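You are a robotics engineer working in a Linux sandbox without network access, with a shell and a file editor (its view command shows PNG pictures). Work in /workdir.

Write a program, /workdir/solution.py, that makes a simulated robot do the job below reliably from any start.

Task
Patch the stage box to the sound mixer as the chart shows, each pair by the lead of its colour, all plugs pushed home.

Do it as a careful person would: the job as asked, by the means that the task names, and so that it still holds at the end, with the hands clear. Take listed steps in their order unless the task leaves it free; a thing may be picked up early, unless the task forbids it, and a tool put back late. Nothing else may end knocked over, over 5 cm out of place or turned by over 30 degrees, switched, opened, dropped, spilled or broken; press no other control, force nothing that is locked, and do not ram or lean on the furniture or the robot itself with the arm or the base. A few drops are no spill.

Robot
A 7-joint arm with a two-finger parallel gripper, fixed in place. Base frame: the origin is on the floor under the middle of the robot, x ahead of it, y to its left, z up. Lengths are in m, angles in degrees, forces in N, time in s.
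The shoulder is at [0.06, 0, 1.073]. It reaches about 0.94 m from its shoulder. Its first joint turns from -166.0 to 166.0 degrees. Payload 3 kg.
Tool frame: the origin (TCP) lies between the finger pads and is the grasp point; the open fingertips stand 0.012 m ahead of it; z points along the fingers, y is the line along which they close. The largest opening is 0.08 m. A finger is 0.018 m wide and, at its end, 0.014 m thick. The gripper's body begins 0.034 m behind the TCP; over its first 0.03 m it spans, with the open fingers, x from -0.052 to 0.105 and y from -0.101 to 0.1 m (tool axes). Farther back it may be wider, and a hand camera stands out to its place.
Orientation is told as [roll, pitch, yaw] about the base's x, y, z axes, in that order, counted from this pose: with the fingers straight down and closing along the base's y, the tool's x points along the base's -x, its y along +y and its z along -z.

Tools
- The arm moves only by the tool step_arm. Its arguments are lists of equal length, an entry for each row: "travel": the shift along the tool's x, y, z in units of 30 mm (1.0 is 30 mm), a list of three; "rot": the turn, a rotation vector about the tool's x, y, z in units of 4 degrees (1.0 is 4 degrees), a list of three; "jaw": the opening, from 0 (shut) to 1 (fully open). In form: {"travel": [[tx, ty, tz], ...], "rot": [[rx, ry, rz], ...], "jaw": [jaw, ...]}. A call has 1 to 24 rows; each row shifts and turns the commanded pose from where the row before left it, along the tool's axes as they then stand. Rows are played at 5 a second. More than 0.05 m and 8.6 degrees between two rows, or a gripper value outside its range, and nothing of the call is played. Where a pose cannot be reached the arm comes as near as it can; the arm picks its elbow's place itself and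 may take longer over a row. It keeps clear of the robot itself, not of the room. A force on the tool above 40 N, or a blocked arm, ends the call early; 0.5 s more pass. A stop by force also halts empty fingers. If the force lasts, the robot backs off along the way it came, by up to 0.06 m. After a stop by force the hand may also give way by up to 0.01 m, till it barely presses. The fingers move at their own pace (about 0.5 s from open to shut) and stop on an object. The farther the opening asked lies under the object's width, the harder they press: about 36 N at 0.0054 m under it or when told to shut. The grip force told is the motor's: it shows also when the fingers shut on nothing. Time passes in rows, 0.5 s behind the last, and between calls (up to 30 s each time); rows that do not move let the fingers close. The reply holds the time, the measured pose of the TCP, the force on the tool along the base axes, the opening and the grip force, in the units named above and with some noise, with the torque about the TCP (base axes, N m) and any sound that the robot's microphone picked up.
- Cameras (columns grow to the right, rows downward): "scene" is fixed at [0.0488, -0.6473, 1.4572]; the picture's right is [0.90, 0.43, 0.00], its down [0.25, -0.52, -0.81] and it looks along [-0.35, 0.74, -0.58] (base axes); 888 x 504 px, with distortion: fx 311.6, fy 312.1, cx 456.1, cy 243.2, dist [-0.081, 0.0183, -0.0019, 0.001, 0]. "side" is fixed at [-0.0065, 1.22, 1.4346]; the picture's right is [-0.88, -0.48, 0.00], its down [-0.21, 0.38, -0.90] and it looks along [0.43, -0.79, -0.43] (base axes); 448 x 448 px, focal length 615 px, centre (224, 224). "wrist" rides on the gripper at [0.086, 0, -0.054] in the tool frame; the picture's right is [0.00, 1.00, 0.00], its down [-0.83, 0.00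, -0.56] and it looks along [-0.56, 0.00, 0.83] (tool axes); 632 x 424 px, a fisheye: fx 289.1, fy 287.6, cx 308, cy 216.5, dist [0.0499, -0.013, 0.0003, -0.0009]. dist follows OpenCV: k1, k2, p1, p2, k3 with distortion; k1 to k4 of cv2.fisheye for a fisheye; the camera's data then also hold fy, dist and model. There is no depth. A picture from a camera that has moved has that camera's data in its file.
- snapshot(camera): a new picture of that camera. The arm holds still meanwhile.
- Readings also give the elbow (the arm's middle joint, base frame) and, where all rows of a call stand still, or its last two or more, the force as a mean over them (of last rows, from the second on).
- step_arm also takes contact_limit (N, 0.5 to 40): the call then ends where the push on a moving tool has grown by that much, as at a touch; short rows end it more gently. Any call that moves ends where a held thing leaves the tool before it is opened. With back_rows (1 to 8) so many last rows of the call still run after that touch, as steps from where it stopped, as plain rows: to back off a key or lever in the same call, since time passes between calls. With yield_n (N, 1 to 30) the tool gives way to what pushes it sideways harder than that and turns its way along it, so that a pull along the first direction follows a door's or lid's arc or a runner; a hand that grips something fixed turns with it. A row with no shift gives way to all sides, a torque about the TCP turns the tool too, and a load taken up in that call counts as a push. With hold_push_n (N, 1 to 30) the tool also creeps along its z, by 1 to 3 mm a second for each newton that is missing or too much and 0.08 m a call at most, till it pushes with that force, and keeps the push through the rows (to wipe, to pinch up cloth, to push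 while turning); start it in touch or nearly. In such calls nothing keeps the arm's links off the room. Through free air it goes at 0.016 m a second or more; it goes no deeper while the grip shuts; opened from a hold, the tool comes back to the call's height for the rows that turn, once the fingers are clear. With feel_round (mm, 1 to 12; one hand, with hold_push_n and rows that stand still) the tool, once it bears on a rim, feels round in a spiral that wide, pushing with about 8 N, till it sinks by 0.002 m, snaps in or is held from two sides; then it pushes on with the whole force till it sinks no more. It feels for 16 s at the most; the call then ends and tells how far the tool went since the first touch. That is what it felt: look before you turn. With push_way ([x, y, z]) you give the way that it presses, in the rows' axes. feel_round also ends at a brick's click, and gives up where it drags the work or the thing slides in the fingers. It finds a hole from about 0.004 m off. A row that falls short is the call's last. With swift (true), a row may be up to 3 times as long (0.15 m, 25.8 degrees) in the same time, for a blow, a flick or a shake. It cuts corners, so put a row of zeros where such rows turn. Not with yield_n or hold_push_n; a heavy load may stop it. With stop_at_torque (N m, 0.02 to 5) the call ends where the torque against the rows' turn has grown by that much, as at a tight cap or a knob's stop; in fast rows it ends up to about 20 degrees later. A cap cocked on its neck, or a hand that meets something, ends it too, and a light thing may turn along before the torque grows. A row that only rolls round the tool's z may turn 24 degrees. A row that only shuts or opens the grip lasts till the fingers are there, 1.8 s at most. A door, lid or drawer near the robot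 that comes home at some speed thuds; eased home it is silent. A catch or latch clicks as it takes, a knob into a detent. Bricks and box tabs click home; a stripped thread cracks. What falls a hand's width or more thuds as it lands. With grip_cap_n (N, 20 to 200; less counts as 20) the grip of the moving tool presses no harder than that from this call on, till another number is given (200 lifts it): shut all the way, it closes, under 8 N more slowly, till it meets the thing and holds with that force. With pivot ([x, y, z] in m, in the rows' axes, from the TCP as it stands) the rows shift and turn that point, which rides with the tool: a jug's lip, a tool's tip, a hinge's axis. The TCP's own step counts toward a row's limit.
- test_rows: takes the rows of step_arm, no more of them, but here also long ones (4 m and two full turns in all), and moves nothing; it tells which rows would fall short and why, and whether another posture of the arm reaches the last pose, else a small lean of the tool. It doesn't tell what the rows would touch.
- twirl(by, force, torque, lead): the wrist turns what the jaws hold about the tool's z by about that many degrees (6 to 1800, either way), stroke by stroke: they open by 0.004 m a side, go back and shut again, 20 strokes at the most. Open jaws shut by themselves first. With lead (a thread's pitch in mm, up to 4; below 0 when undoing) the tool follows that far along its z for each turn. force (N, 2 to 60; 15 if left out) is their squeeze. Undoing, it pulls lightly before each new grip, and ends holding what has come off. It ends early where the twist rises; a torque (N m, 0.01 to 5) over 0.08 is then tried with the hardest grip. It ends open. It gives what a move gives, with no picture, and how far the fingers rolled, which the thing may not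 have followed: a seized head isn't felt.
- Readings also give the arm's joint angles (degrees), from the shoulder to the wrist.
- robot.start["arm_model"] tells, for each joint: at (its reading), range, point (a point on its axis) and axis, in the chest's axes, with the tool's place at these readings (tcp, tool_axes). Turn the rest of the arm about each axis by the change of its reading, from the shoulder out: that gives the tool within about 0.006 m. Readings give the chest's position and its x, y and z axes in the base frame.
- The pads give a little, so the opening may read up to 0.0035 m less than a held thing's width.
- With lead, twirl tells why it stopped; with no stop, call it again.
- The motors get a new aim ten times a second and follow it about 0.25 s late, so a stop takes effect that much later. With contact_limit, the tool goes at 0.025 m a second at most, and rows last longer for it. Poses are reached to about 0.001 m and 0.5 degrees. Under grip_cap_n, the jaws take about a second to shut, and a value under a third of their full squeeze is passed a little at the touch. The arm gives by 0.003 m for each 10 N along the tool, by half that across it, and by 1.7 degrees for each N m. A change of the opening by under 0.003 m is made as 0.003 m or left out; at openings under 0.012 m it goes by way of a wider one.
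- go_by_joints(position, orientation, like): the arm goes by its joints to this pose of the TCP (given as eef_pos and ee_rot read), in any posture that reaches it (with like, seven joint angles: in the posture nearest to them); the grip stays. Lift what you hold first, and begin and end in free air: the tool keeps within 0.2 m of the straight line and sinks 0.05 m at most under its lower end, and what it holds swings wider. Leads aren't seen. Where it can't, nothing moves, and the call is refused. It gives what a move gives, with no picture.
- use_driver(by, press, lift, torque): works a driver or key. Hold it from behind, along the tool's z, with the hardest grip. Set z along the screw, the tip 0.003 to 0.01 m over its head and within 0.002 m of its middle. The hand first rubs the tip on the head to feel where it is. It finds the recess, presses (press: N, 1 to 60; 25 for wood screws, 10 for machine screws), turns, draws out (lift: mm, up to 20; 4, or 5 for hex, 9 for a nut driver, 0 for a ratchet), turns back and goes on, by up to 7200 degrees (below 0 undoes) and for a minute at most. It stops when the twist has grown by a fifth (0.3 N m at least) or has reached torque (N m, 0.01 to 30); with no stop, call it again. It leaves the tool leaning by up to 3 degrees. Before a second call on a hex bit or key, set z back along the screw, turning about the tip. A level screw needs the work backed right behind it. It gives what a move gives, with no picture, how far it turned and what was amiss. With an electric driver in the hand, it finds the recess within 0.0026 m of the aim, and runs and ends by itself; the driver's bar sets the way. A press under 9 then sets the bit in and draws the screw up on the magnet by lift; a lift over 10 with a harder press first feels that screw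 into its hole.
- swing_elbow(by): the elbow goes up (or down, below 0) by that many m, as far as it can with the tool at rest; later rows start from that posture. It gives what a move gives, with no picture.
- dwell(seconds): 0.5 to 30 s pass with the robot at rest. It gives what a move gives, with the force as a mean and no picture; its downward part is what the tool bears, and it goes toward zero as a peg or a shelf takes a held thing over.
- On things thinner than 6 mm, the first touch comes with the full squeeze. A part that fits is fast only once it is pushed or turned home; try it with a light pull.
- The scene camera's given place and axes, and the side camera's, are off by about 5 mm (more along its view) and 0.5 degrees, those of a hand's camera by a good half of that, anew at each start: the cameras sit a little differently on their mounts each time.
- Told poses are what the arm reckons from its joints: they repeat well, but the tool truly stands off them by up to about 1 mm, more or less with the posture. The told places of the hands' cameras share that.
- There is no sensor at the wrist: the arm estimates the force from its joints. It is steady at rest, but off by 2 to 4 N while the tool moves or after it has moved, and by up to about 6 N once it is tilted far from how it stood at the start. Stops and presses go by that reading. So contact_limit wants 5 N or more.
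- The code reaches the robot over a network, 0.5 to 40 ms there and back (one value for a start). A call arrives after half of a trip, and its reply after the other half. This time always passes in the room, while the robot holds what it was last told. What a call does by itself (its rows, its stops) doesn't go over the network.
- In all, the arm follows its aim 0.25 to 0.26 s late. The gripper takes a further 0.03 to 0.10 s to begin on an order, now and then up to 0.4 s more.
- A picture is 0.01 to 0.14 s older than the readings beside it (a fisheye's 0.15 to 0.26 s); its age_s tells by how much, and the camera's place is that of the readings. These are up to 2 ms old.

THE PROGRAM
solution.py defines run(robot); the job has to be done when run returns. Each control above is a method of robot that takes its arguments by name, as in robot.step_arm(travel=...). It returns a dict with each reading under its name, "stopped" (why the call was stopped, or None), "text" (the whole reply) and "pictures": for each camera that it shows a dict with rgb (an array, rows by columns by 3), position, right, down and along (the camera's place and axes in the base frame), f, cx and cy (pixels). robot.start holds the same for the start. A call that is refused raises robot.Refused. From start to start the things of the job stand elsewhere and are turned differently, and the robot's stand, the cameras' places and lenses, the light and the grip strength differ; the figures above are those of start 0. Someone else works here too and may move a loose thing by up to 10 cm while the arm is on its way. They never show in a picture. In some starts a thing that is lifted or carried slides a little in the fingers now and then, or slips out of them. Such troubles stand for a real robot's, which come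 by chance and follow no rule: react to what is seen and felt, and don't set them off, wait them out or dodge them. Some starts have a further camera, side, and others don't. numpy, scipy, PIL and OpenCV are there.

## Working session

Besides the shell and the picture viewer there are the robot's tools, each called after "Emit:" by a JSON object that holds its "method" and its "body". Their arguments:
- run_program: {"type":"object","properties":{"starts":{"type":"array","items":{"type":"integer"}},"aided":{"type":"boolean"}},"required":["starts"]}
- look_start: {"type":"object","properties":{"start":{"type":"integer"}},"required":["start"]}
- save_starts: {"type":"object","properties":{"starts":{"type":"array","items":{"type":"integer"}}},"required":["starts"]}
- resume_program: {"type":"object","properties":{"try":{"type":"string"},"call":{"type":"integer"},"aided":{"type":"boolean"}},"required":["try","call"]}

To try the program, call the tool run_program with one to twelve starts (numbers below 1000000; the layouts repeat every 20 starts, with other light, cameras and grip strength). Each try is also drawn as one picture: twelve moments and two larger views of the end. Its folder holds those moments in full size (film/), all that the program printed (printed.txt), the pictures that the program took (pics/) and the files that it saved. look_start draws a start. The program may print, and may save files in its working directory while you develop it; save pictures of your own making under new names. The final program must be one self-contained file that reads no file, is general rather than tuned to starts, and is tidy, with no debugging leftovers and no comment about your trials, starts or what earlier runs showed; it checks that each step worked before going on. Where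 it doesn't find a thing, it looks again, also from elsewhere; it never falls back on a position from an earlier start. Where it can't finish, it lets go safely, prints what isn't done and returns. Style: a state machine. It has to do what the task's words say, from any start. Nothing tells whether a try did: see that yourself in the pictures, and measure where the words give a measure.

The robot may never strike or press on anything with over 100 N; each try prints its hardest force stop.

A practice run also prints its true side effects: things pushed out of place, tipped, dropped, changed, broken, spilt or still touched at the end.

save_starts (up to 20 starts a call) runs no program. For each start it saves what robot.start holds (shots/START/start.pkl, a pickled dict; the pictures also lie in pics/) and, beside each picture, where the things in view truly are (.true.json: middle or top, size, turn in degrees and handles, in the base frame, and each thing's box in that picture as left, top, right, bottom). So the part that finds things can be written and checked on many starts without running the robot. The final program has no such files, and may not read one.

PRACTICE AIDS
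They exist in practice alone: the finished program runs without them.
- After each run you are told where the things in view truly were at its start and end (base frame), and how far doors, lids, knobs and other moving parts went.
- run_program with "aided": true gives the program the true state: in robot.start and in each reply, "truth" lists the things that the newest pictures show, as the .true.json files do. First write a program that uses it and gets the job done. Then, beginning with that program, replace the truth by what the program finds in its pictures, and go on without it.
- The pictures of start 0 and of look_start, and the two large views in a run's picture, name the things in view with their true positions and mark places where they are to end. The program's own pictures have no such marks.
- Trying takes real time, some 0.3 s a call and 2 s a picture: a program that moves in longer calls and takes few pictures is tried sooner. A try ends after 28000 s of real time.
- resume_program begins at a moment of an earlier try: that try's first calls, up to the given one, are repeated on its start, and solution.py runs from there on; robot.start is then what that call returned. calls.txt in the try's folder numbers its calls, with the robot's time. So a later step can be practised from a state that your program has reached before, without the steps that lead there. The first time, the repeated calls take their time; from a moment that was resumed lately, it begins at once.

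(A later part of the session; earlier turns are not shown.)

View /workdir/view/a.png

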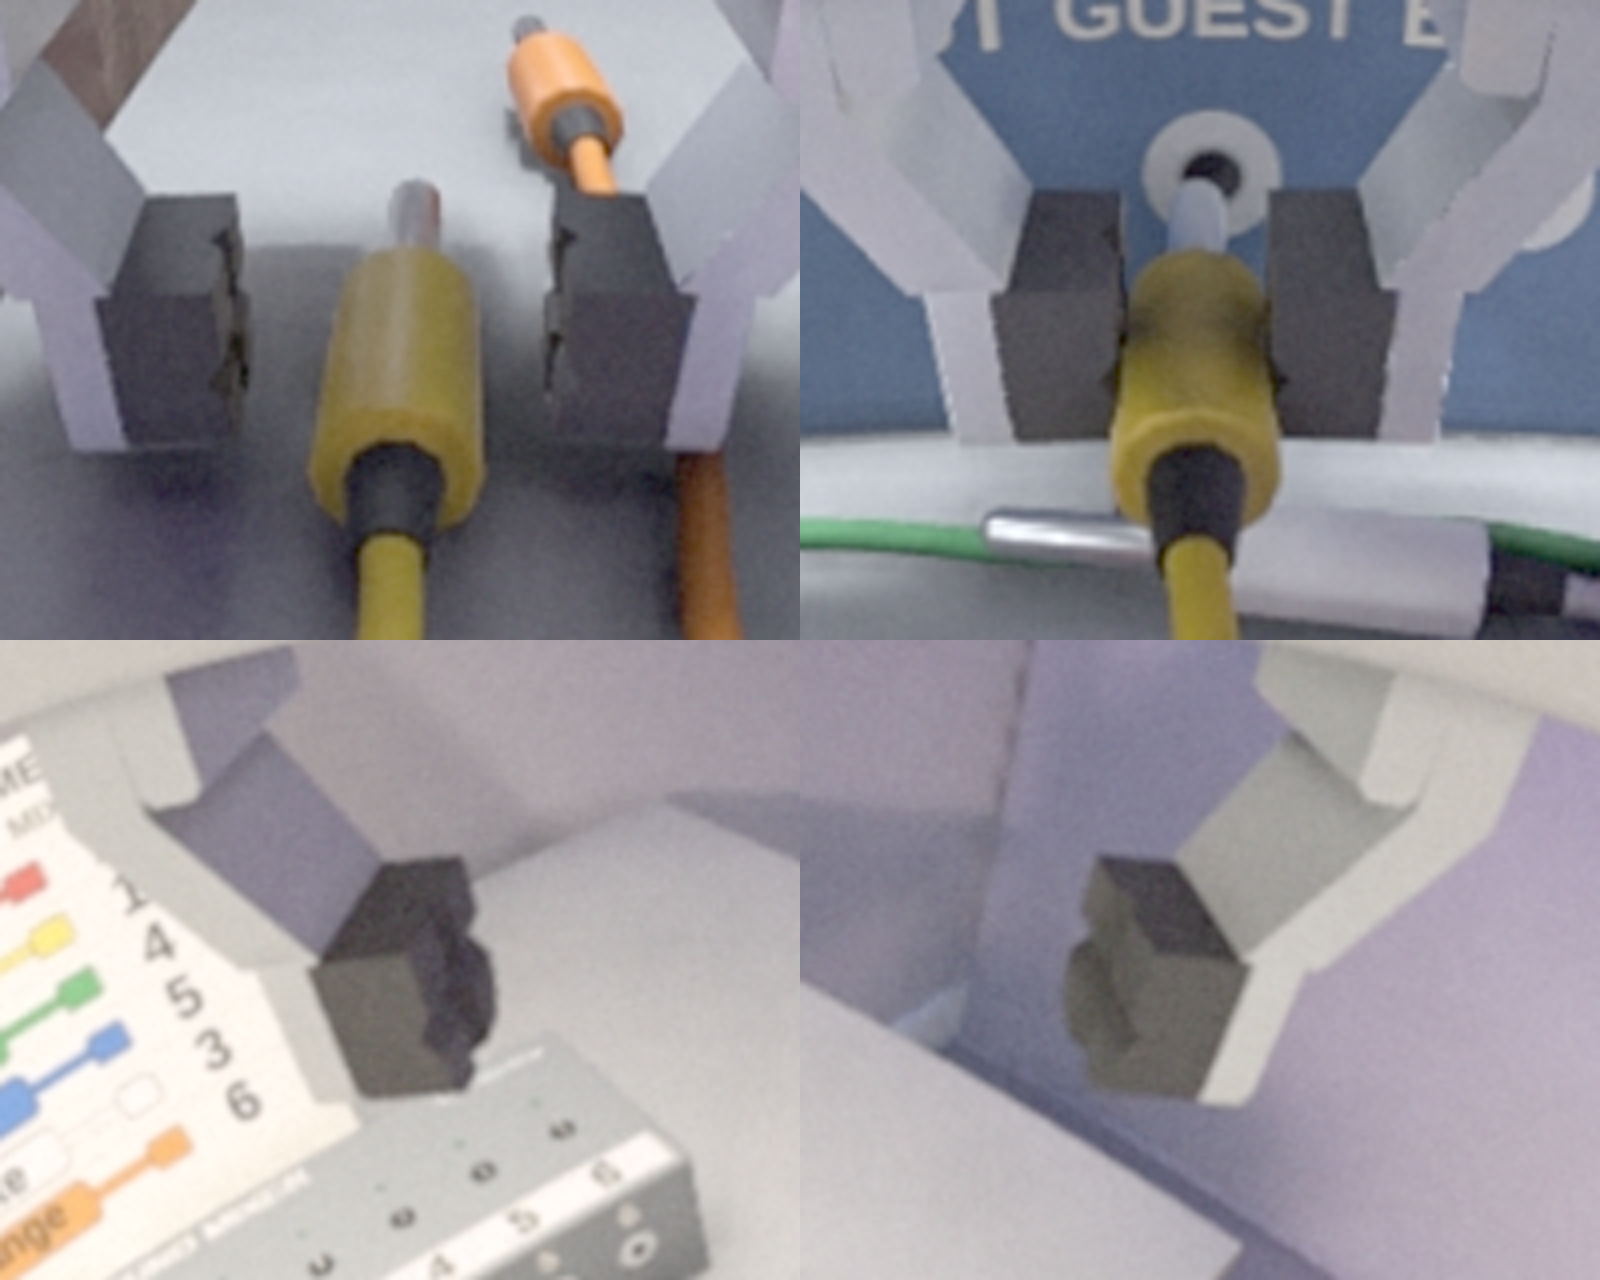

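Emit:
{"method": "run_program", "body": {"starts": [0,1,2,3,4,5,6,7,8,9], "aided": true}}

```text
start 0: the program ran to its end; ended at 14 s after 16 calls; force stops 0; side effects: none; picture: runs/004_start0/film.png
truly, at the start (base frame, m): red lead middle [0.538, 0.246, 0.743]; red plug middle [0.546, 0.536, 0.747], turned 178.0 degrees; red plug middle [0.531, -0.044, 0.747], turned -2.0 degrees; yellow lead middle [0.421, 0.11, 0.743]; yellow plug middle [0.43, 0.4, 0.747], turned 176.0 degrees; yellow plug middle [0.412, -0.18, 0.747], turned 2.0 degrees; green lead middle [0.611, 0.271, 0.743]; green plug middle [0.619, 0.561, 0.747], turned 177.0 degrees; green plug middle [0.617, -0.018, 0.747], turned 5.0 degrees; blue lead middle [0.468, 0.087, 0.744]; blue plug middle [0.481, 0.376, 0.747], turned 0.0 degrees; blue plug middle [0.459, -0.202, 0.747], turned -177.0 degrees; white lead middle [0.583, 0.093, 0.743]; white plug middle [0.604, 0.382, 0.747], turned -3.0 degrees; white plug middle [0.558, -0.196, 0.747], turned 175.0 degrees; orange lead middle [0.461, 0.205, 0.744]
truly, at the end (base frame, m): red lead middle [0.538, 0.246, 0.743]; red plug middle [0.546, 0.536, 0.747], turned 178.0 degrees; red plug middle [0.531, -0.044, 0.747], turned -2.0 degrees; yellow lead middle [0.421, 0.11, 0.743]; yellow plug middle [0.43, 0.4, 0.747], turned 176.0 degrees; yellow plug middle [0.412, -0.18, 0.747], turned 2.0 degrees; green lead middle [0.611, 0.271, 0.743]; green plug middle [0.619, 0.561, 0.747], turned 177.0 degrees; green plug middle [0.617, -0.018, 0.747], turned 5.0 degrees; blue lead middle [0.468, 0.087, 0.744]; blue plug middle [0.481, 0.376, 0.747], turned 0.0 degrees; blue plug middle [0.459, -0.202, 0.747],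 turned -177.0 degrees; white lead middle [0.583, 0.093, 0.743]; white plug middle [0.604, 0.382, 0.747], turned -3.0 degrees; white plug middle [0.558, -0.196, 0.747], turned 175.0 degrees; orange lead middle [0.461, 0.205, 0.744]
0 [0.5257 0.1615 0.747 ]
move t 1.8 err mm [-0.4  0.2 -0.3] deg [0. 0. 0.] F [1.6, 0.9, 1.8] op 0.08 0.1 None []
move t 3.7 err mm [0.  0.9 0. ] deg [-0.08  0.1  -0.26] F [-0.7, -1.5, 2.3] op 0.08 0.1 None []
move t 5.4 err mm [-0.2  0.9  0.1] deg [ 0.1   0.1  -0.17] F [3.3, -0.5, -0.3] op 0.08 0.1 None []
move t 7.7 err mm [-0.3  0.4 -0.1] deg [ 0.19 -0.   -0.15] F [1.0, -0.8, 0.7] op 0.08 0.1 None []
move t 10.4 err mm [-0.8  0.7  0.1] deg [-0.1  -0.3   0.02] F [2.0, -1.3, 1.7] op 0.08 0.0 None []
move t 12.4 err mm [-0.2  0.2  0.4] deg [0.1  0.   0.08] F [4.0, 2.0, 0.5] op 0.08 0.0 None []
move t 14.3 err mm [-0.5  0.2 -0.1] deg [-0.  -0.   0.1] F [3.4, -1.7, 0.7] op 0.08 0.0 None []

start 1: the program ran to its end; ended at 16 s after 16 calls; force stops 0; side effects: none; picture: runs/004_start1/film.png
truly, at the start (base frame, m): red lead middle [0.278, 0.461, 0.743]; red plug middle [0.08, 0.673, 0.747], turned -137.0 degrees; red plug middle [0.477, 0.251, 0.747], turned 44.0 degrees; yellow lead middle [0.361, 0.267, 0.745]; yellow plug middle [0.139, 0.45, 0.747], turned -135.0 degrees; yellow plug middle [0.596, 0.098, 0.747], turned 53.0 degrees; green lead middle [0.325, 0.512, 0.743]; green plug middle [0.125, 0.723, 0.747], turned -136.0 degrees; green plug middle [0.522, 0.3, 0.747], turned 44.0 degrees; blue lead middle [0.331, 0.372, 0.743]; blue plug middle [0.125, 0.576, 0.747], turned 60.0 degrees; blue plug middle [0.537, 0.168, 0.747], turned -137.0 degrees; white lead middle [0.448, 0.406, 0.743];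 white plug middle [0.248, 0.617, 0.747], turned -138.0 degrees; white plug middle [0.648, 0.197, 0.747], turned 43.0 degrees; orange lead middle [0.243, 0.401, 0.743]
truly, at the end (base frame, m): red lead middle [0.278, 0.461, 0.743]; red plug middle [0.08, 0.673, 0.747], turned -137.0 degrees; red plug middle [0.477, 0.251, 0.747], turned 44.0 degrees; yellow lead middle [0.361, 0.267, 0.745]; yellow plug middle [0.139, 0.45, 0.747], turned -135.0 degrees; yellow plug middle [0.596, 0.098, 0.747], turned 53.0 degrees; green lead middle [0.325, 0.512, 0.743]; green plug middle [0.125, 0.723, 0.747], turned -136.0 degrees; green plug middle [0.522, 0.3, 0.747], turned 44.0 degrees; blue lead middle [0.331, 0.372, 0.743]; blue plug middle [0.125, 0.576, 0.747], turned 60.0 degrees; blue plug middle [0.537, 0.168, 0.747], turned -137.0 degrees; white lead middle [0.448, 0.406, 0.743]; white plug middle [0.248, 0.617, 0.747], turned -138.0 degrees; white plug middle [0.648, 0.197, 0.747], turned 43.0 degrees; orange lead middle [0.243, 0.401, 0.743]
45 [0.3497 0.4053 0.747 ]
move t 2.2 err mm [ 0.4 -0.5  0.6] deg [ 0.14 -0.14 -0.2 ] F [-0.9, -1.1, -0.4] op 0.0799 0.1 None []
move t 4.6 err mm [-0.2 -0.6  0.2] deg [-0.15  0.27  0.16] F [2.2, 1.0, -0.6] op 0.0799 0.1 None []
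move t 6.5 err mm [-0.6 -0.4  0.3] deg [ 0.  -0.  -0.2] F [-1.4, 0.3, -1.3] op 0.0799 0.1 None []
move t 8.8 err mm [ 0.4 -0.6 -0.2] deg [ 0.14 -0.   -0.17] F [0.1, 0.8, 2.7] op 0.0799 0.0 None []
move t 11.8 err mm [-0.3 -0.6  0.1] deg [-0.07 -0.21 -0.07] F [0.6, 0.2, -1.0] op 0.0799 0.0 None []
move t 13.7 err mm [ 0.1 -0.4  0.3] deg [ 0.   -0.14 -0.08] F [-0.8, -1.0, -1.4] op 0.0799 0.0 None []
move t 16.4 err mm [0.6 0.1 0. ] deg [ 0.   -0.14  0.02] F [0.5, 0.5, 1.0] op 0.0799 0.0 None []

start 2: the program ran to its end; ended at 15 s after 16 calls; force stops 0; side effects: none; picture: runs/004_start2/film.png
truly, at the start (base frame, m): red lead middle [0.372, 0.528, 0.743]; red plug middle [0.174, 0.74, 0.747], turned -137.0 degrees; red plug middle [0.571, 0.318, 0.747], turned 44.0 degrees; yellow lead middle [0.401, 0.326, 0.744]; yellow plug middle [0.211, 0.542, 0.747], turned -125.0 degrees; yellow plug middle [0.607, 0.13, 0.747], turned 58.0 degrees; green lead middle [0.485, 0.492, 0.743]; green plug middle [0.28, 0.697, 0.747], turned -135.0 degrees; green plug middle [0.692, 0.289, 0.747], turned 46.0 degrees; blue lead middle [0.468, 0.336, 0.743]; blue plug middle [0.271, 0.549, 0.747], turned 51.0 degrees; blue plug middle [0.666, 0.124, 0.747], turned -139.0 degrees; white lead middle [0.549, 0.391, 0.743]; white plug middle [0.336, 0.587, 0.747], turned 56.0 degrees; white plug middle [0.763, 0.195, 0.747], turned 60.0 degrees; orange lead middle [0.331, 0.419, 0.743]
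truly, at the end (base frame, m): red lead middle [0.372, 0.528, 0.743]; red plug middle [0.174, 0.74, 0.747], turned -137.0 degrees; red plug middle [0.571, 0.318, 0.747], turned 44.0 degrees; yellow lead middle [0.401, 0.326, 0.744]; yellow plug middle [0.211, 0.542, 0.747], turned -125.0 degrees; yellow plug middle [0.607, 0.13, 0.747], turned 58.0 degrees; green lead middle [0.485, 0.492, 0.743]; green plug middle [0.28, 0.697, 0.747], turned -135.0 degrees; green plug middle [0.692, 0.289, 0.747], turned 46.0 degrees; blue lead middle [0.468, 0.336, 0.743]; blue plug middle [0.271, 0.549, 0.747], turned 51.0 degrees; blue plug middle [0.666, 0.124, 0.747], turned -139.0 degrees; white lead middle [0.549, 0.391, 0.743]; white plug middle [0.336, 0.587, 0.747], turned 56.0 degrees; white plug middle [0.763, 0.195, 0.747], turned 60.0 degrees; orange lead middle [0.331, 0.419, 0.743]
45 [0.4571 0.4171 0.747 ]
move t 2.4 err mm [ 0.2  0.4 -0.1] deg [-0.    0.14  0.1 ] F [-1.2, -0.1, -1.9] op 0.0799 0.1 None []
move t 4.4 err mm [-0.2  0.3 -0.1] deg [-0.06 -0.06  0.24] F [-0.1, -0.7, -0.8] op 0.0799 0.1 None []
move t 6.2 err mm [-0.4 -0.4 -0.7] deg [ 0.14  0.14 -0.15] F [-1.3, 0.3, 0.4] op 0.0799 0.1 None []
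move t 8.6 err mm [-0.3 -0.3 -0.3] deg [ 0.07  0.07 -0.07] F [-1.2, 0.0, -1.7] op 0.0799 0.1 None []
move t 11.3 err mm [-0.9 -0.2 -0.6] deg [-0.14  0.    0.02] F [-0.8, -0.5, -0.9] op 0.0799 0.0 None []
move t 13.2 err mm [ 0.4 -0.6  0. ] deg [0. 0. 0.] F [-1.4, -0.4, -0.5] op 0.0799 0.1 None []
move t 15.3 err mm [-0.2 -0.6 -0.1] deg [-0.14  0.    0.02] F [-0.9, -0.2, -1.6] op 0.0799 0.0 None []

start 3: the program crashed; ended at 0 s after 3 calls; force stops 0; side effects: none; picture: runs/004_start3/film.png
truly, at the start (base frame, m): red lead middle [0.422, 0.549, 0.743]; red plug middle [0.224, 0.761, 0.747], turned -137.0 degrees; red plug middle [0.621, 0.339, 0.747], turned 44.0 degrees; yellow lead middle [0.416, 0.385, 0.743]; yellow plug middle [0.204, 0.583, 0.747], turned -135.0 degrees; yellow plug middle [0.628, 0.188, 0.747], turned 51.0 degrees; green lead middle [0.459, 0.566, 0.743]; green plug middle [0.258, 0.775, 0.747], turned -137.0 degrees; green plug middle [0.661, 0.358, 0.747], turned 45.0 degrees; blue lead middle [0.475, 0.431, 0.744]; blue plug middle [0.255, 0.62, 0.747], turned 44.0 degrees; blue plug middle [0.689, 0.236, 0.747], turned -132.0 degrees; white lead middle [0.539, 0.449, 0.743]; white plug middle [0.339, 0.659, 0.747], turned 53.0 degrees; white plug middle [0.74, 0.24, 0.747], turned 56.0 degrees; orange lead middle [0.387, 0.49, 0.743]
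truly, at the end (base frame, m): red lead middle [0.422, 0.549, 0.743]; red plug middle [0.224, 0.761, 0.747], turned -137.0 degrees; red plug middle [0.621, 0.339, 0.747], turned 44.0 degrees; yellow lead middle [0.416, 0.385, 0.743]; yellow plug middle [0.204, 0.583, 0.747], turned -135.0 degrees; yellow plug middle [0.628, 0.188, 0.747], turned 51.0 degrees; green lead middle [0.459, 0.566, 0.743]; green plug middle [0.258, 0.775, 0.747], turned -137.0 degrees; green plug middle [0.661, 0.358, 0.747], turned 45.0 degrees; blue lead middle [0.475, 0.431, 0.744]; blue plug middle [0.255, 0.62, 0.747], turned 44.0 degrees; blue plug middle [0.689, 0.236, 0.747], turned -132.0 degrees; white lead middle [0.539, 0.449, 0.743]; white plug middle [0.339, 0.659, 0.747], turned 53.0 degrees; white plug middle [0.74, 0.24, 0.747], turned 56.0 degrees; orange lead middle [0.387, 0.49, 0.743]
45 [0.4619 0.4759 0.747 ]
Traceback (most recent call last):
  File "solution.py", line 46, in run
    a.move(c+f*n+s*l+[0,0,h],ori(yaw+dy,pit),hold=1); a.snap()
    ~~~~~~^^^^^^^^^^^^^^^^^^^^^^^^^^^^^^^^^^^^^^^^^^
  File "solution.py", line 24, in move
    s.last=s.robot.step_arm(travel=tr[i:i+24],rot=ro[i:i+24],jaw=[s.jaw]*len(tr[i:i+24]),**kw)
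           ~~~~~~~~~~~~~~~~^^^^^^^^^^^^^^^^^^^^^^^^^^^^^^^^^^^^^^^^^^^^^^^^^^^^^^^^^^^^^^^^^^^
Refused: 1.00125 is not a number from 0 to 1

start 4: the program crashed; ended at 0 s after 3 calls; force stops 0; side effects: none; picture: runs/004_start4/film.png
truly, at the start (base frame, m): red lead middle [0.346, 0.512, 0.743]; red plug middle [0.137, 0.712, 0.747], turned -134.0 degrees; red plug middle [0.557, 0.312, 0.747], turned 47.0 degrees; yellow lead middle [0.43, 0.303, 0.743]; yellow plug middle [0.225, 0.509, 0.747], turned -137.0 degrees; yellow plug middle [0.635, 0.099, 0.747], turned 47.0 degrees; green lead middle [0.399, 0.579, 0.743]; green plug middle [0.23, 0.808, 0.747], turned 26.0 degrees; green plug middle [0.594, 0.365, 0.747], turned -143.0 degrees; blue lead middle [0.427, 0.417, 0.743]; blue plug middle [0.218, 0.618, 0.747], turned 55.0 degrees; blue plug middle [0.636, 0.216, 0.747], turned -136.0 degrees; white lead middle [0.484, 0.472, 0.743]; white plug middle [0.257, 0.652, 0.747], turned 59.0 degrees; white plug middle [0.711, 0.292, 0.747], turned -139.0 degrees; orange lead middle [0.273, 0.504, 0.743]
truly, at the end (base frame, m): red lead middle [0.346, 0.512, 0.743]; red plug middle [0.137, 0.712, 0.747], turned -134.0 degrees; red plug middle [0.557, 0.312, 0.747], turned 47.0 degrees; yellow lead middle [0.43, 0.303, 0.743]; yellow plug middle [0.225, 0.509, 0.747], turned -137.0 degrees; yellow plug middle [0.635, 0.099, 0.747], turned 47.0 degrees; green lead middle [0.399, 0.579, 0.743]; green plug middle [0.23, 0.808, 0.747], turned 26.0 degrees; green plug middle [0.594, 0.365, 0.747], turned -143.0 degrees; blue lead middle [0.427, 0.417, 0.743]; blue plug middle [0.218, 0.618, 0.747], turned 55.0 degrees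; blue plug middle [0.636, 0.216, 0.747], turned -136.0 degrees; white lead middle [0.484, 0.472, 0.743]; white plug middle [0.257, 0.652, 0.747], turned 59.0 degrees; white plug middle [0.711, 0.292, 0.747], turned -139.0 degrees; orange lead middle [0.273, 0.504, 0.743]
45 [0.42   0.4583 0.747 ]
Traceback (most recent call last):
  File "solution.py", line 46, in run
    a.move(c+f*n+s*l+[0,0,h],ori(yaw+dy,pit),hold=1); a.snap()
    ~~~~~~^^^^^^^^^^^^^^^^^^^^^^^^^^^^^^^^^^^^^^^^^^
  File "solution.py", line 24, in move
    s.last=s.robot.step_arm(travel=tr[i:i+24],rot=ro[i:i+24],jaw=[s.jaw]*len(tr[i:i+24]),**kw)
           ~~~~~~~~~~~~~~~~^^^^^^^^^^^^^^^^^^^^^^^^^^^^^^^^^^^^^^^^^^^^^^^^^^^^^^^^^^^^^^^^^^^
Refused: 1.00125 is not a number from 0 to 1

start 5: the program ran to its end; ended at 16 s after 16 calls; force stops 0; side effects: none; picture: runs/004_start5/film.png
truly, at the start (base frame, m): red lead middle [0.396, 0.481, 0.743]; red plug middle [0.192, 0.687, 0.747], turned -136.0 degrees; red plug middle [0.602, 0.277, 0.747], turned 46.0 degrees; yellow lead middle [0.4, 0.325, 0.743]; yellow plug middle [0.195, 0.531, 0.747], turned -137.0 degrees; yellow plug middle [0.605, 0.12, 0.747], turned 47.0 degrees; green lead middle [0.46, 0.517, 0.743]; green plug middle [0.253, 0.721, 0.747], turned -135.0 degrees; green plug middle [0.668, 0.315, 0.747], turned 46.0 degrees; blue lead middle [0.431, 0.402, 0.743]; blue plug middle [0.226, 0.607, 0.747], turned 55.0 degrees; blue plug middle [0.635, 0.197, 0.747], turned -137.0 degrees; white lead middle [0.539, 0.363, 0.743]; white plug middle [0.33, 0.564, 0.747], turned 54.0 degrees; white plug middle [0.748, 0.162, 0.747], turned 59.0 degrees; orange lead middle [0.347, 0.412, 0.743]
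truly, at the end (base frame, m): red lead middle [0.396, 0.481, 0.743]; red plug middle [0.192, 0.687, 0.747], turned -136.0 degrees; red plug middle [0.602, 0.277, 0.747], turned 46.0 degrees; yellow lead middle [0.4, 0.325, 0.743]; yellow plug middle [0.195, 0.531, 0.747], turned -137.0 degrees; yellow plug middle [0.605, 0.12, 0.747], turned 47.0 degrees; green lead middle [0.46, 0.517, 0.743]; green plug middle [0.253, 0.721, 0.747], turned -135.0 degrees; green plug middle [0.668, 0.315, 0.747], turned 46.0 degrees; blue lead middle [0.431, 0.402, 0.743]; blue plug middle [0.226, 0.607, 0.747], turned 55.0 degrees; blue plug middle [0.635, 0.197, 0.747], turned -137.0 degrees; white lead middle [0.539, 0.363, 0.743]; white plug middle [0.33, 0.564, 0.747], turned 54.0 degrees; white plug middle [0.748, 0.162, 0.747], turned 59.0 degrees; orange lead middle [0.347, 0.412, 0.743]
45 [0.4454 0.4181 0.747 ]
move t 2.6 err mm [-0.4  0.4  0.1] deg [-0.07  0.21 -0.2 ] F [-2.2, 0.0, 1.5] op 0.0799 0.0 None []
move t 4.8 err mm [ 0.4  0.2 -0.1] deg [0.12 0.12 0.01] F [-0.3, -0.8, 2.3] op 0.0799 0.0 None []
move t 6.6 err mm [-0.7  0.1 -0.4] deg [-0.    0.14 -0.27] F [-0.6, 0.6, 0.7] op 0.0799 0.1 None []
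move t 9.1 err mm [ 0.1 -0.2  0.2] deg [-0.    0.14 -0.17] F [-1.0, -0.9, 1.9] op 0.0799 0.1 None []
move t 12.0 err mm [-0.5 -0.1  0.3] deg [-0.07  0.07  0.  ] F [-0.6, 1.2, 0.4] op 0.0799 0.1 None []
move t 14.0 err mm [ 0.3 -0.3  0.1] deg [-0.    0.14 -0.12] F [-0.8, -0.2, 1.9] op 0.0799 0.0 None []
move t 16.1 err mm [-0.1 -0.8 -0.1] deg [-0.    0.14 -0.02] F [-1.0, 1.0, 0.8] op 0.0799 0.1 None []

start 6: the program crashed; ended at 0 s after 3 calls; force stops 0; side effects: none; picture: runs/004_start6/film.png
truly, at the start (base frame, m): red lead middle [0.4, 0.431, 0.743]; red plug middle [0.201, 0.642, 0.747], turned -137.0 degrees; red plug middle [0.6, 0.221, 0.747], turned 44.0 degrees; yellow lead middle [0.45, 0.194, 0.747]; yellow plug middle [0.252, 0.404, 0.747], turned 38.0 degrees; yellow plug middle [0.663, 0.001, 0.747], turned -135.0 degrees; green lead middle [0.442, 0.479, 0.743]; green plug middle [0.244, 0.69, 0.747], turned -137.0 degrees; green plug middle [0.643, 0.27, 0.747], turned 44.0 degrees; blue lead middle [0.415, 0.272, 0.745]; blue plug middle [0.21, 0.468, 0.747], turned 62.0 degrees; blue plug middle [0.601, 0.052, 0.747], turned -130.0 degrees; white lead middle [0.506, 0.365, 0.743]; white plug middle [0.295, 0.564, 0.747], turned 56.0 degrees; white plug middle [0.718, 0.167, 0.747], turned 59.0 degrees; orange lead middle [0.391, 0.365, 0.743]
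truly, at the end (base frame, m): red lead middle [0.4, 0.431, 0.743]; red plug middle [0.201, 0.642, 0.747], turned -137.0 degrees; red plug middle [0.6, 0.221, 0.747], turned 44.0 degrees; yellow lead middle [0.45, 0.194, 0.747]; yellow plug middle [0.252, 0.404, 0.747], turned 38.0 degrees; yellow plug middle [0.663, 0.001, 0.747], turned -135.0 degrees; green lead middle [0.442, 0.479, 0.743]; green plug middle [0.244, 0.69, 0.747], turned -137.0 degrees; green plug middle [0.643, 0.27, 0.747], turned 44.0 degrees; blue lead middle [0.415, 0.272, 0.745]; blue plug middle [0.21, 0.468, 0.747], turned 62.0 degrees; blue plug middle [0.601, 0.052, 0.747], turned -130.0 degrees; white lead middle [0.506, 0.365, 0.743]; white plug middle [0.295, 0.564, 0.747], turned 56.0 degrees; white plug middle [0.718, 0.167, 0.747], turned 59.0 degrees; orange lead middle [0.391, 0.365, 0.743]
45 [0.4427 0.3479 0.747 ]
Traceback (most recent call last):
  File "solution.py", line 46, in run
    a.move(c+f*n+s*l+[0,0,h],ori(yaw+dy,pit),hold=1); a.snap()
    ~~~~~~^^^^^^^^^^^^^^^^^^^^^^^^^^^^^^^^^^^^^^^^^^
  File "solution.py", line 24, in move
    s.last=s.robot.step_arm(travel=tr[i:i+24],rot=ro[i:i+24],jaw=[s.jaw]*len(tr[i:i+24]),**kw)
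           ~~~~~~~~~~~~~~~~^^^^^^^^^^^^^^^^^^^^^^^^^^^^^^^^^^^^^^^^^^^^^^^^^^^^^^^^^^^^^^^^^^^
Refused: 1.00125 is not a number from 0 to 1

start 7: the program crashed; ended at 0 s after 3 calls; force stops 0; side effects: none; picture: runs/004_start7/film.png
truly, at the start (base frame, m): red lead middle [0.4, 0.561, 0.744]; red plug middle [0.243, 0.804, 0.747], turned -147.0 degrees; red plug middle [0.528, 0.304, 0.747], turned -1.0 degrees; yellow lead middle [0.385, 0.346, 0.743]; yellow plug middle [0.174, 0.545, 0.747], turned -135.0 degrees; yellow plug middle [0.597, 0.148, 0.747], turned 49.0 degrees; green lead middle [0.419, 0.518, 0.744]; green plug middle [0.2, 0.708, 0.747], turned -133.0 degrees; green plug middle [0.636, 0.326, 0.747], turned 48.0 degrees; blue lead middle [0.528, 0.376, 0.743]; blue plug middle [0.314, 0.56, 0.749], turned 125.0 degrees; blue plug middle [0.757, 0.202, 0.747], turned 54.0 degrees; white lead middle [0.481, 0.416, 0.744]; white plug middle [0.26, 0.589, 0.748], turned 75.0 degrees; white plug middle [0.682, 0.209, 0.747], turned -132.0 degrees; orange lead middle [0.352, 0.468, 0.743]
truly, at the end (base frame, m): red lead middle [0.4, 0.561, 0.744]; red plug middle [0.243, 0.804, 0.747], turned -147.0 degrees; red plug middle [0.528, 0.304, 0.747], turned -1.0 degrees; yellow lead middle [0.385, 0.346, 0.743]; yellow plug middle [0.174, 0.545, 0.747], turned -135.0 degrees; yellow plug middle [0.597, 0.148, 0.747], turned 49.0 degrees; green lead middle [0.419, 0.518, 0.744]; green plug middle [0.2, 0.708, 0.747], turned -133.0 degrees; green plug middle [0.636, 0.326, 0.747], turned 48.0 degrees; blue lead middle [0.528, 0.376, 0.743]; blue plug middle [0.314, 0.56, 0.749], turned 125.0 degrees; blue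 plug middle [0.757, 0.202, 0.747], turned 54.0 degrees; white lead middle [0.481, 0.416, 0.744]; white plug middle [0.26, 0.589, 0.748], turned 75.0 degrees; white plug middle [0.682, 0.209, 0.747], turned -132.0 degrees; orange lead middle [0.352, 0.468, 0.743]
45 [0.4391 0.4395 0.7473]
Traceback (most recent call last):
  File "solution.py", line 46, in run
    a.move(c+f*n+s*l+[0,0,h],ori(yaw+dy,pit),hold=1); a.snap()
    ~~~~~~^^^^^^^^^^^^^^^^^^^^^^^^^^^^^^^^^^^^^^^^^^
  File "solution.py", line 24, in move
    s.last=s.robot.step_arm(travel=tr[i:i+24],rot=ro[i:i+24],jaw=[s.jaw]*len(tr[i:i+24]),**kw)
           ~~~~~~~~~~~~~~~~^^^^^^^^^^^^^^^^^^^^^^^^^^^^^^^^^^^^^^^^^^^^^^^^^^^^^^^^^^^^^^^^^^^
Refused: 1.00125 is not a number from 0 to 1

start 8: the program crashed; ended at 0 s after 3 calls; force stops 0; side effects: none; picture: runs/004_start8/film.png
truly, at the start (base frame, m): red lead middle [0.346, 0.53, 0.744]; red plug middle [0.144, 0.738, 0.747], turned -135.0 degrees; red plug middle [0.547, 0.321, 0.747], turned 47.0 degrees; yellow lead middle [0.368, 0.384, 0.743]; yellow plug middle [0.149, 0.575, 0.747], turned -133.0 degrees; yellow plug middle [0.587, 0.194, 0.747], turned 52.0 degrees; green lead middle [0.391, 0.589, 0.744]; green plug middle [0.195, 0.8, 0.747], turned -138.0 degrees; green plug middle [0.582, 0.373, 0.747], turned 47.0 degrees; blue lead middle [0.491, 0.426, 0.743]; blue plug middle [0.248, 0.584, 0.747], turned 57.0 degrees; blue plug middle [0.733, 0.267, 0.747], turned -125.0 degrees; white lead middle [0.544, 0.447, 0.743]; white plug middle [0.3, 0.602, 0.747], turned 52.0 degrees; white plug middle [0.781, 0.281, 0.747], turned -124.0 degrees; orange lead middle [0.33, 0.473, 0.743]
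truly, at the end (base frame, m): red lead middle [0.346, 0.53, 0.744]; red plug middle [0.144, 0.738, 0.747], turned -135.0 degrees; red plug middle [0.547, 0.321, 0.747], turned 47.0 degrees; yellow lead middle [0.368, 0.384, 0.743]; yellow plug middle [0.149, 0.575, 0.747], turned -133.0 degrees; yellow plug middle [0.587, 0.194, 0.747], turned 52.0 degrees; green lead middle [0.391, 0.589, 0.744]; green plug middle [0.195, 0.8, 0.747], turned -138.0 degrees; green plug middle [0.582, 0.373, 0.747], turned 47.0 degrees; blue lead middle [0.491, 0.426, 0.743]; blue plug middle [0.248, 0.584, 0.747], turned 57.0 degrees; blue plug middle [0.733, 0.267, 0.747], turned -125.0 degrees; white lead middle [0.544, 0.447, 0.743]; white plug middle [0.3, 0.602, 0.747], turned 52.0 degrees; white plug middle [0.781, 0.281, 0.747], turned -124.0 degrees; orange lead middle [0.33, 0.473, 0.743]
45 [0.4266 0.4735 0.747 ]
Traceback (most recent call last):
  File "solution.py", line 46, in run
    a.move(c+f*n+s*l+[0,0,h],ori(yaw+dy,pit),hold=1); a.snap()
    ~~~~~~^^^^^^^^^^^^^^^^^^^^^^^^^^^^^^^^^^^^^^^^^^
  File "solution.py", line 24, in move
    s.last=s.robot.step_arm(travel=tr[i:i+24],rot=ro[i:i+24],jaw=[s.jaw]*len(tr[i:i+24]),**kw)
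           ~~~~~~~~~~~~~~~~^^^^^^^^^^^^^^^^^^^^^^^^^^^^^^^^^^^^^^^^^^^^^^^^^^^^^^^^^^^^^^^^^^^
Refused: 1.00125 is not a number from 0 to 1

start 9: the program ran to its end; ended at 15 s after 16 calls; force stops 0; side effects: none; picture: runs/004_start9/film.png
truly, at the start (base frame, m): red lead middle [0.355, 0.521, 0.743]; red plug middle [0.153, 0.728, 0.747], turned -136.0 degrees; red plug middle [0.559, 0.314, 0.747], turned 45.0 degrees; yellow lead middle [0.391, 0.372, 0.743]; yellow plug middle [0.183, 0.575, 0.747], turned -136.0 degrees; yellow plug middle [0.599, 0.17, 0.747], turned 48.0 degrees; green lead middle [0.41, 0.564, 0.743]; green plug middle [0.205, 0.77, 0.747], turned -136.0 degrees; green plug middle [0.625, 0.371, 0.747], turned 52.0 degrees; blue lead middle [0.428, 0.422, 0.743]; blue plug middle [0.221, 0.626, 0.747], turned 55.0 degrees; blue plug middle [0.634, 0.219, 0.747], turned -137.0 degrees; white lead middle [0.505, 0.437, 0.743]; white plug middle [0.282, 0.623, 0.747], turned 67.0 degrees; white plug middle [0.729, 0.253, 0.747], turned -133.0 degrees; orange lead middle [0.306, 0.478, 0.743]
truly, at the end (base frame, m): red lead middle [0.355, 0.521, 0.743]; red plug middle [0.153, 0.728, 0.747], turned -136.0 degrees; red plug middle [0.559, 0.314, 0.747], turned 45.0 degrees; yellow lead middle [0.391, 0.372, 0.743]; yellow plug middle [0.183, 0.575, 0.747], turned -136.0 degrees; yellow plug middle [0.599, 0.17, 0.747], turned 48.0 degrees; green lead middle [0.41, 0.564, 0.743]; green plug middle [0.205, 0.77, 0.747], turned -136.0 degrees; green plug middle [0.625, 0.371, 0.747], turned 52.0 degrees; blue lead middle [0.428, 0.422, 0.743]; blue plug middle [0.221, 0.626, 0.747], turned 55.0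 degrees; blue plug middle [0.634, 0.219, 0.747], turned -137.0 degrees; white lead middle [0.505, 0.437, 0.743]; white plug middle [0.282, 0.623, 0.747], turned 67.0 degrees; white plug middle [0.729, 0.253, 0.747], turned -133.0 degrees; orange lead middle [0.306, 0.478, 0.743]
45 [0.419  0.4649 0.747 ]
move t 2.2 err mm [ 0.   0.5 -0.7] deg [ 0.07 -0.07  0.1 ] F [0.7, 0.9, 0.2] op 0.08 0.0 None []
move t 4.2 err mm [-0.4  0.7 -0.1] deg [ 0.2  -0.08 -0.04] F [-0.3, 0.3, 3.5] op 0.08 0.1 None []
move t 6.0 err mm [-0.2 -0.1 -0.2] deg [-0.01  0.28  0.25] F [0.9, 0.7, 1.5] op 0.08 0.1 None []
move t 8.3 err mm [-0.7 -0.5 -0.1] deg [ 0.07  0.21 -0.15] F [2.7, 0.5, 1.7] op 0.08 0.1 None []
move t 11.2 err mm [ 0.2 -0.7 -0.3] deg [-0.21  0.07 -0.18] F [1.9, 0.5, -0.8] op 0.08 0.1 None []
move t 13.1 err mm [-0.2 -0.7 -0.6] deg [-0.07  0.07 -0.1 ] F [0.6, 0.6, -1.1] op 0.08 0.2 None []
move t 15.0 err mm [ 0.9 -0.7 -0.2] deg [-0.14  0.14 -0.1 ] F [0.8, -0.5, 0.4] op 0.08 0.1 None []
```

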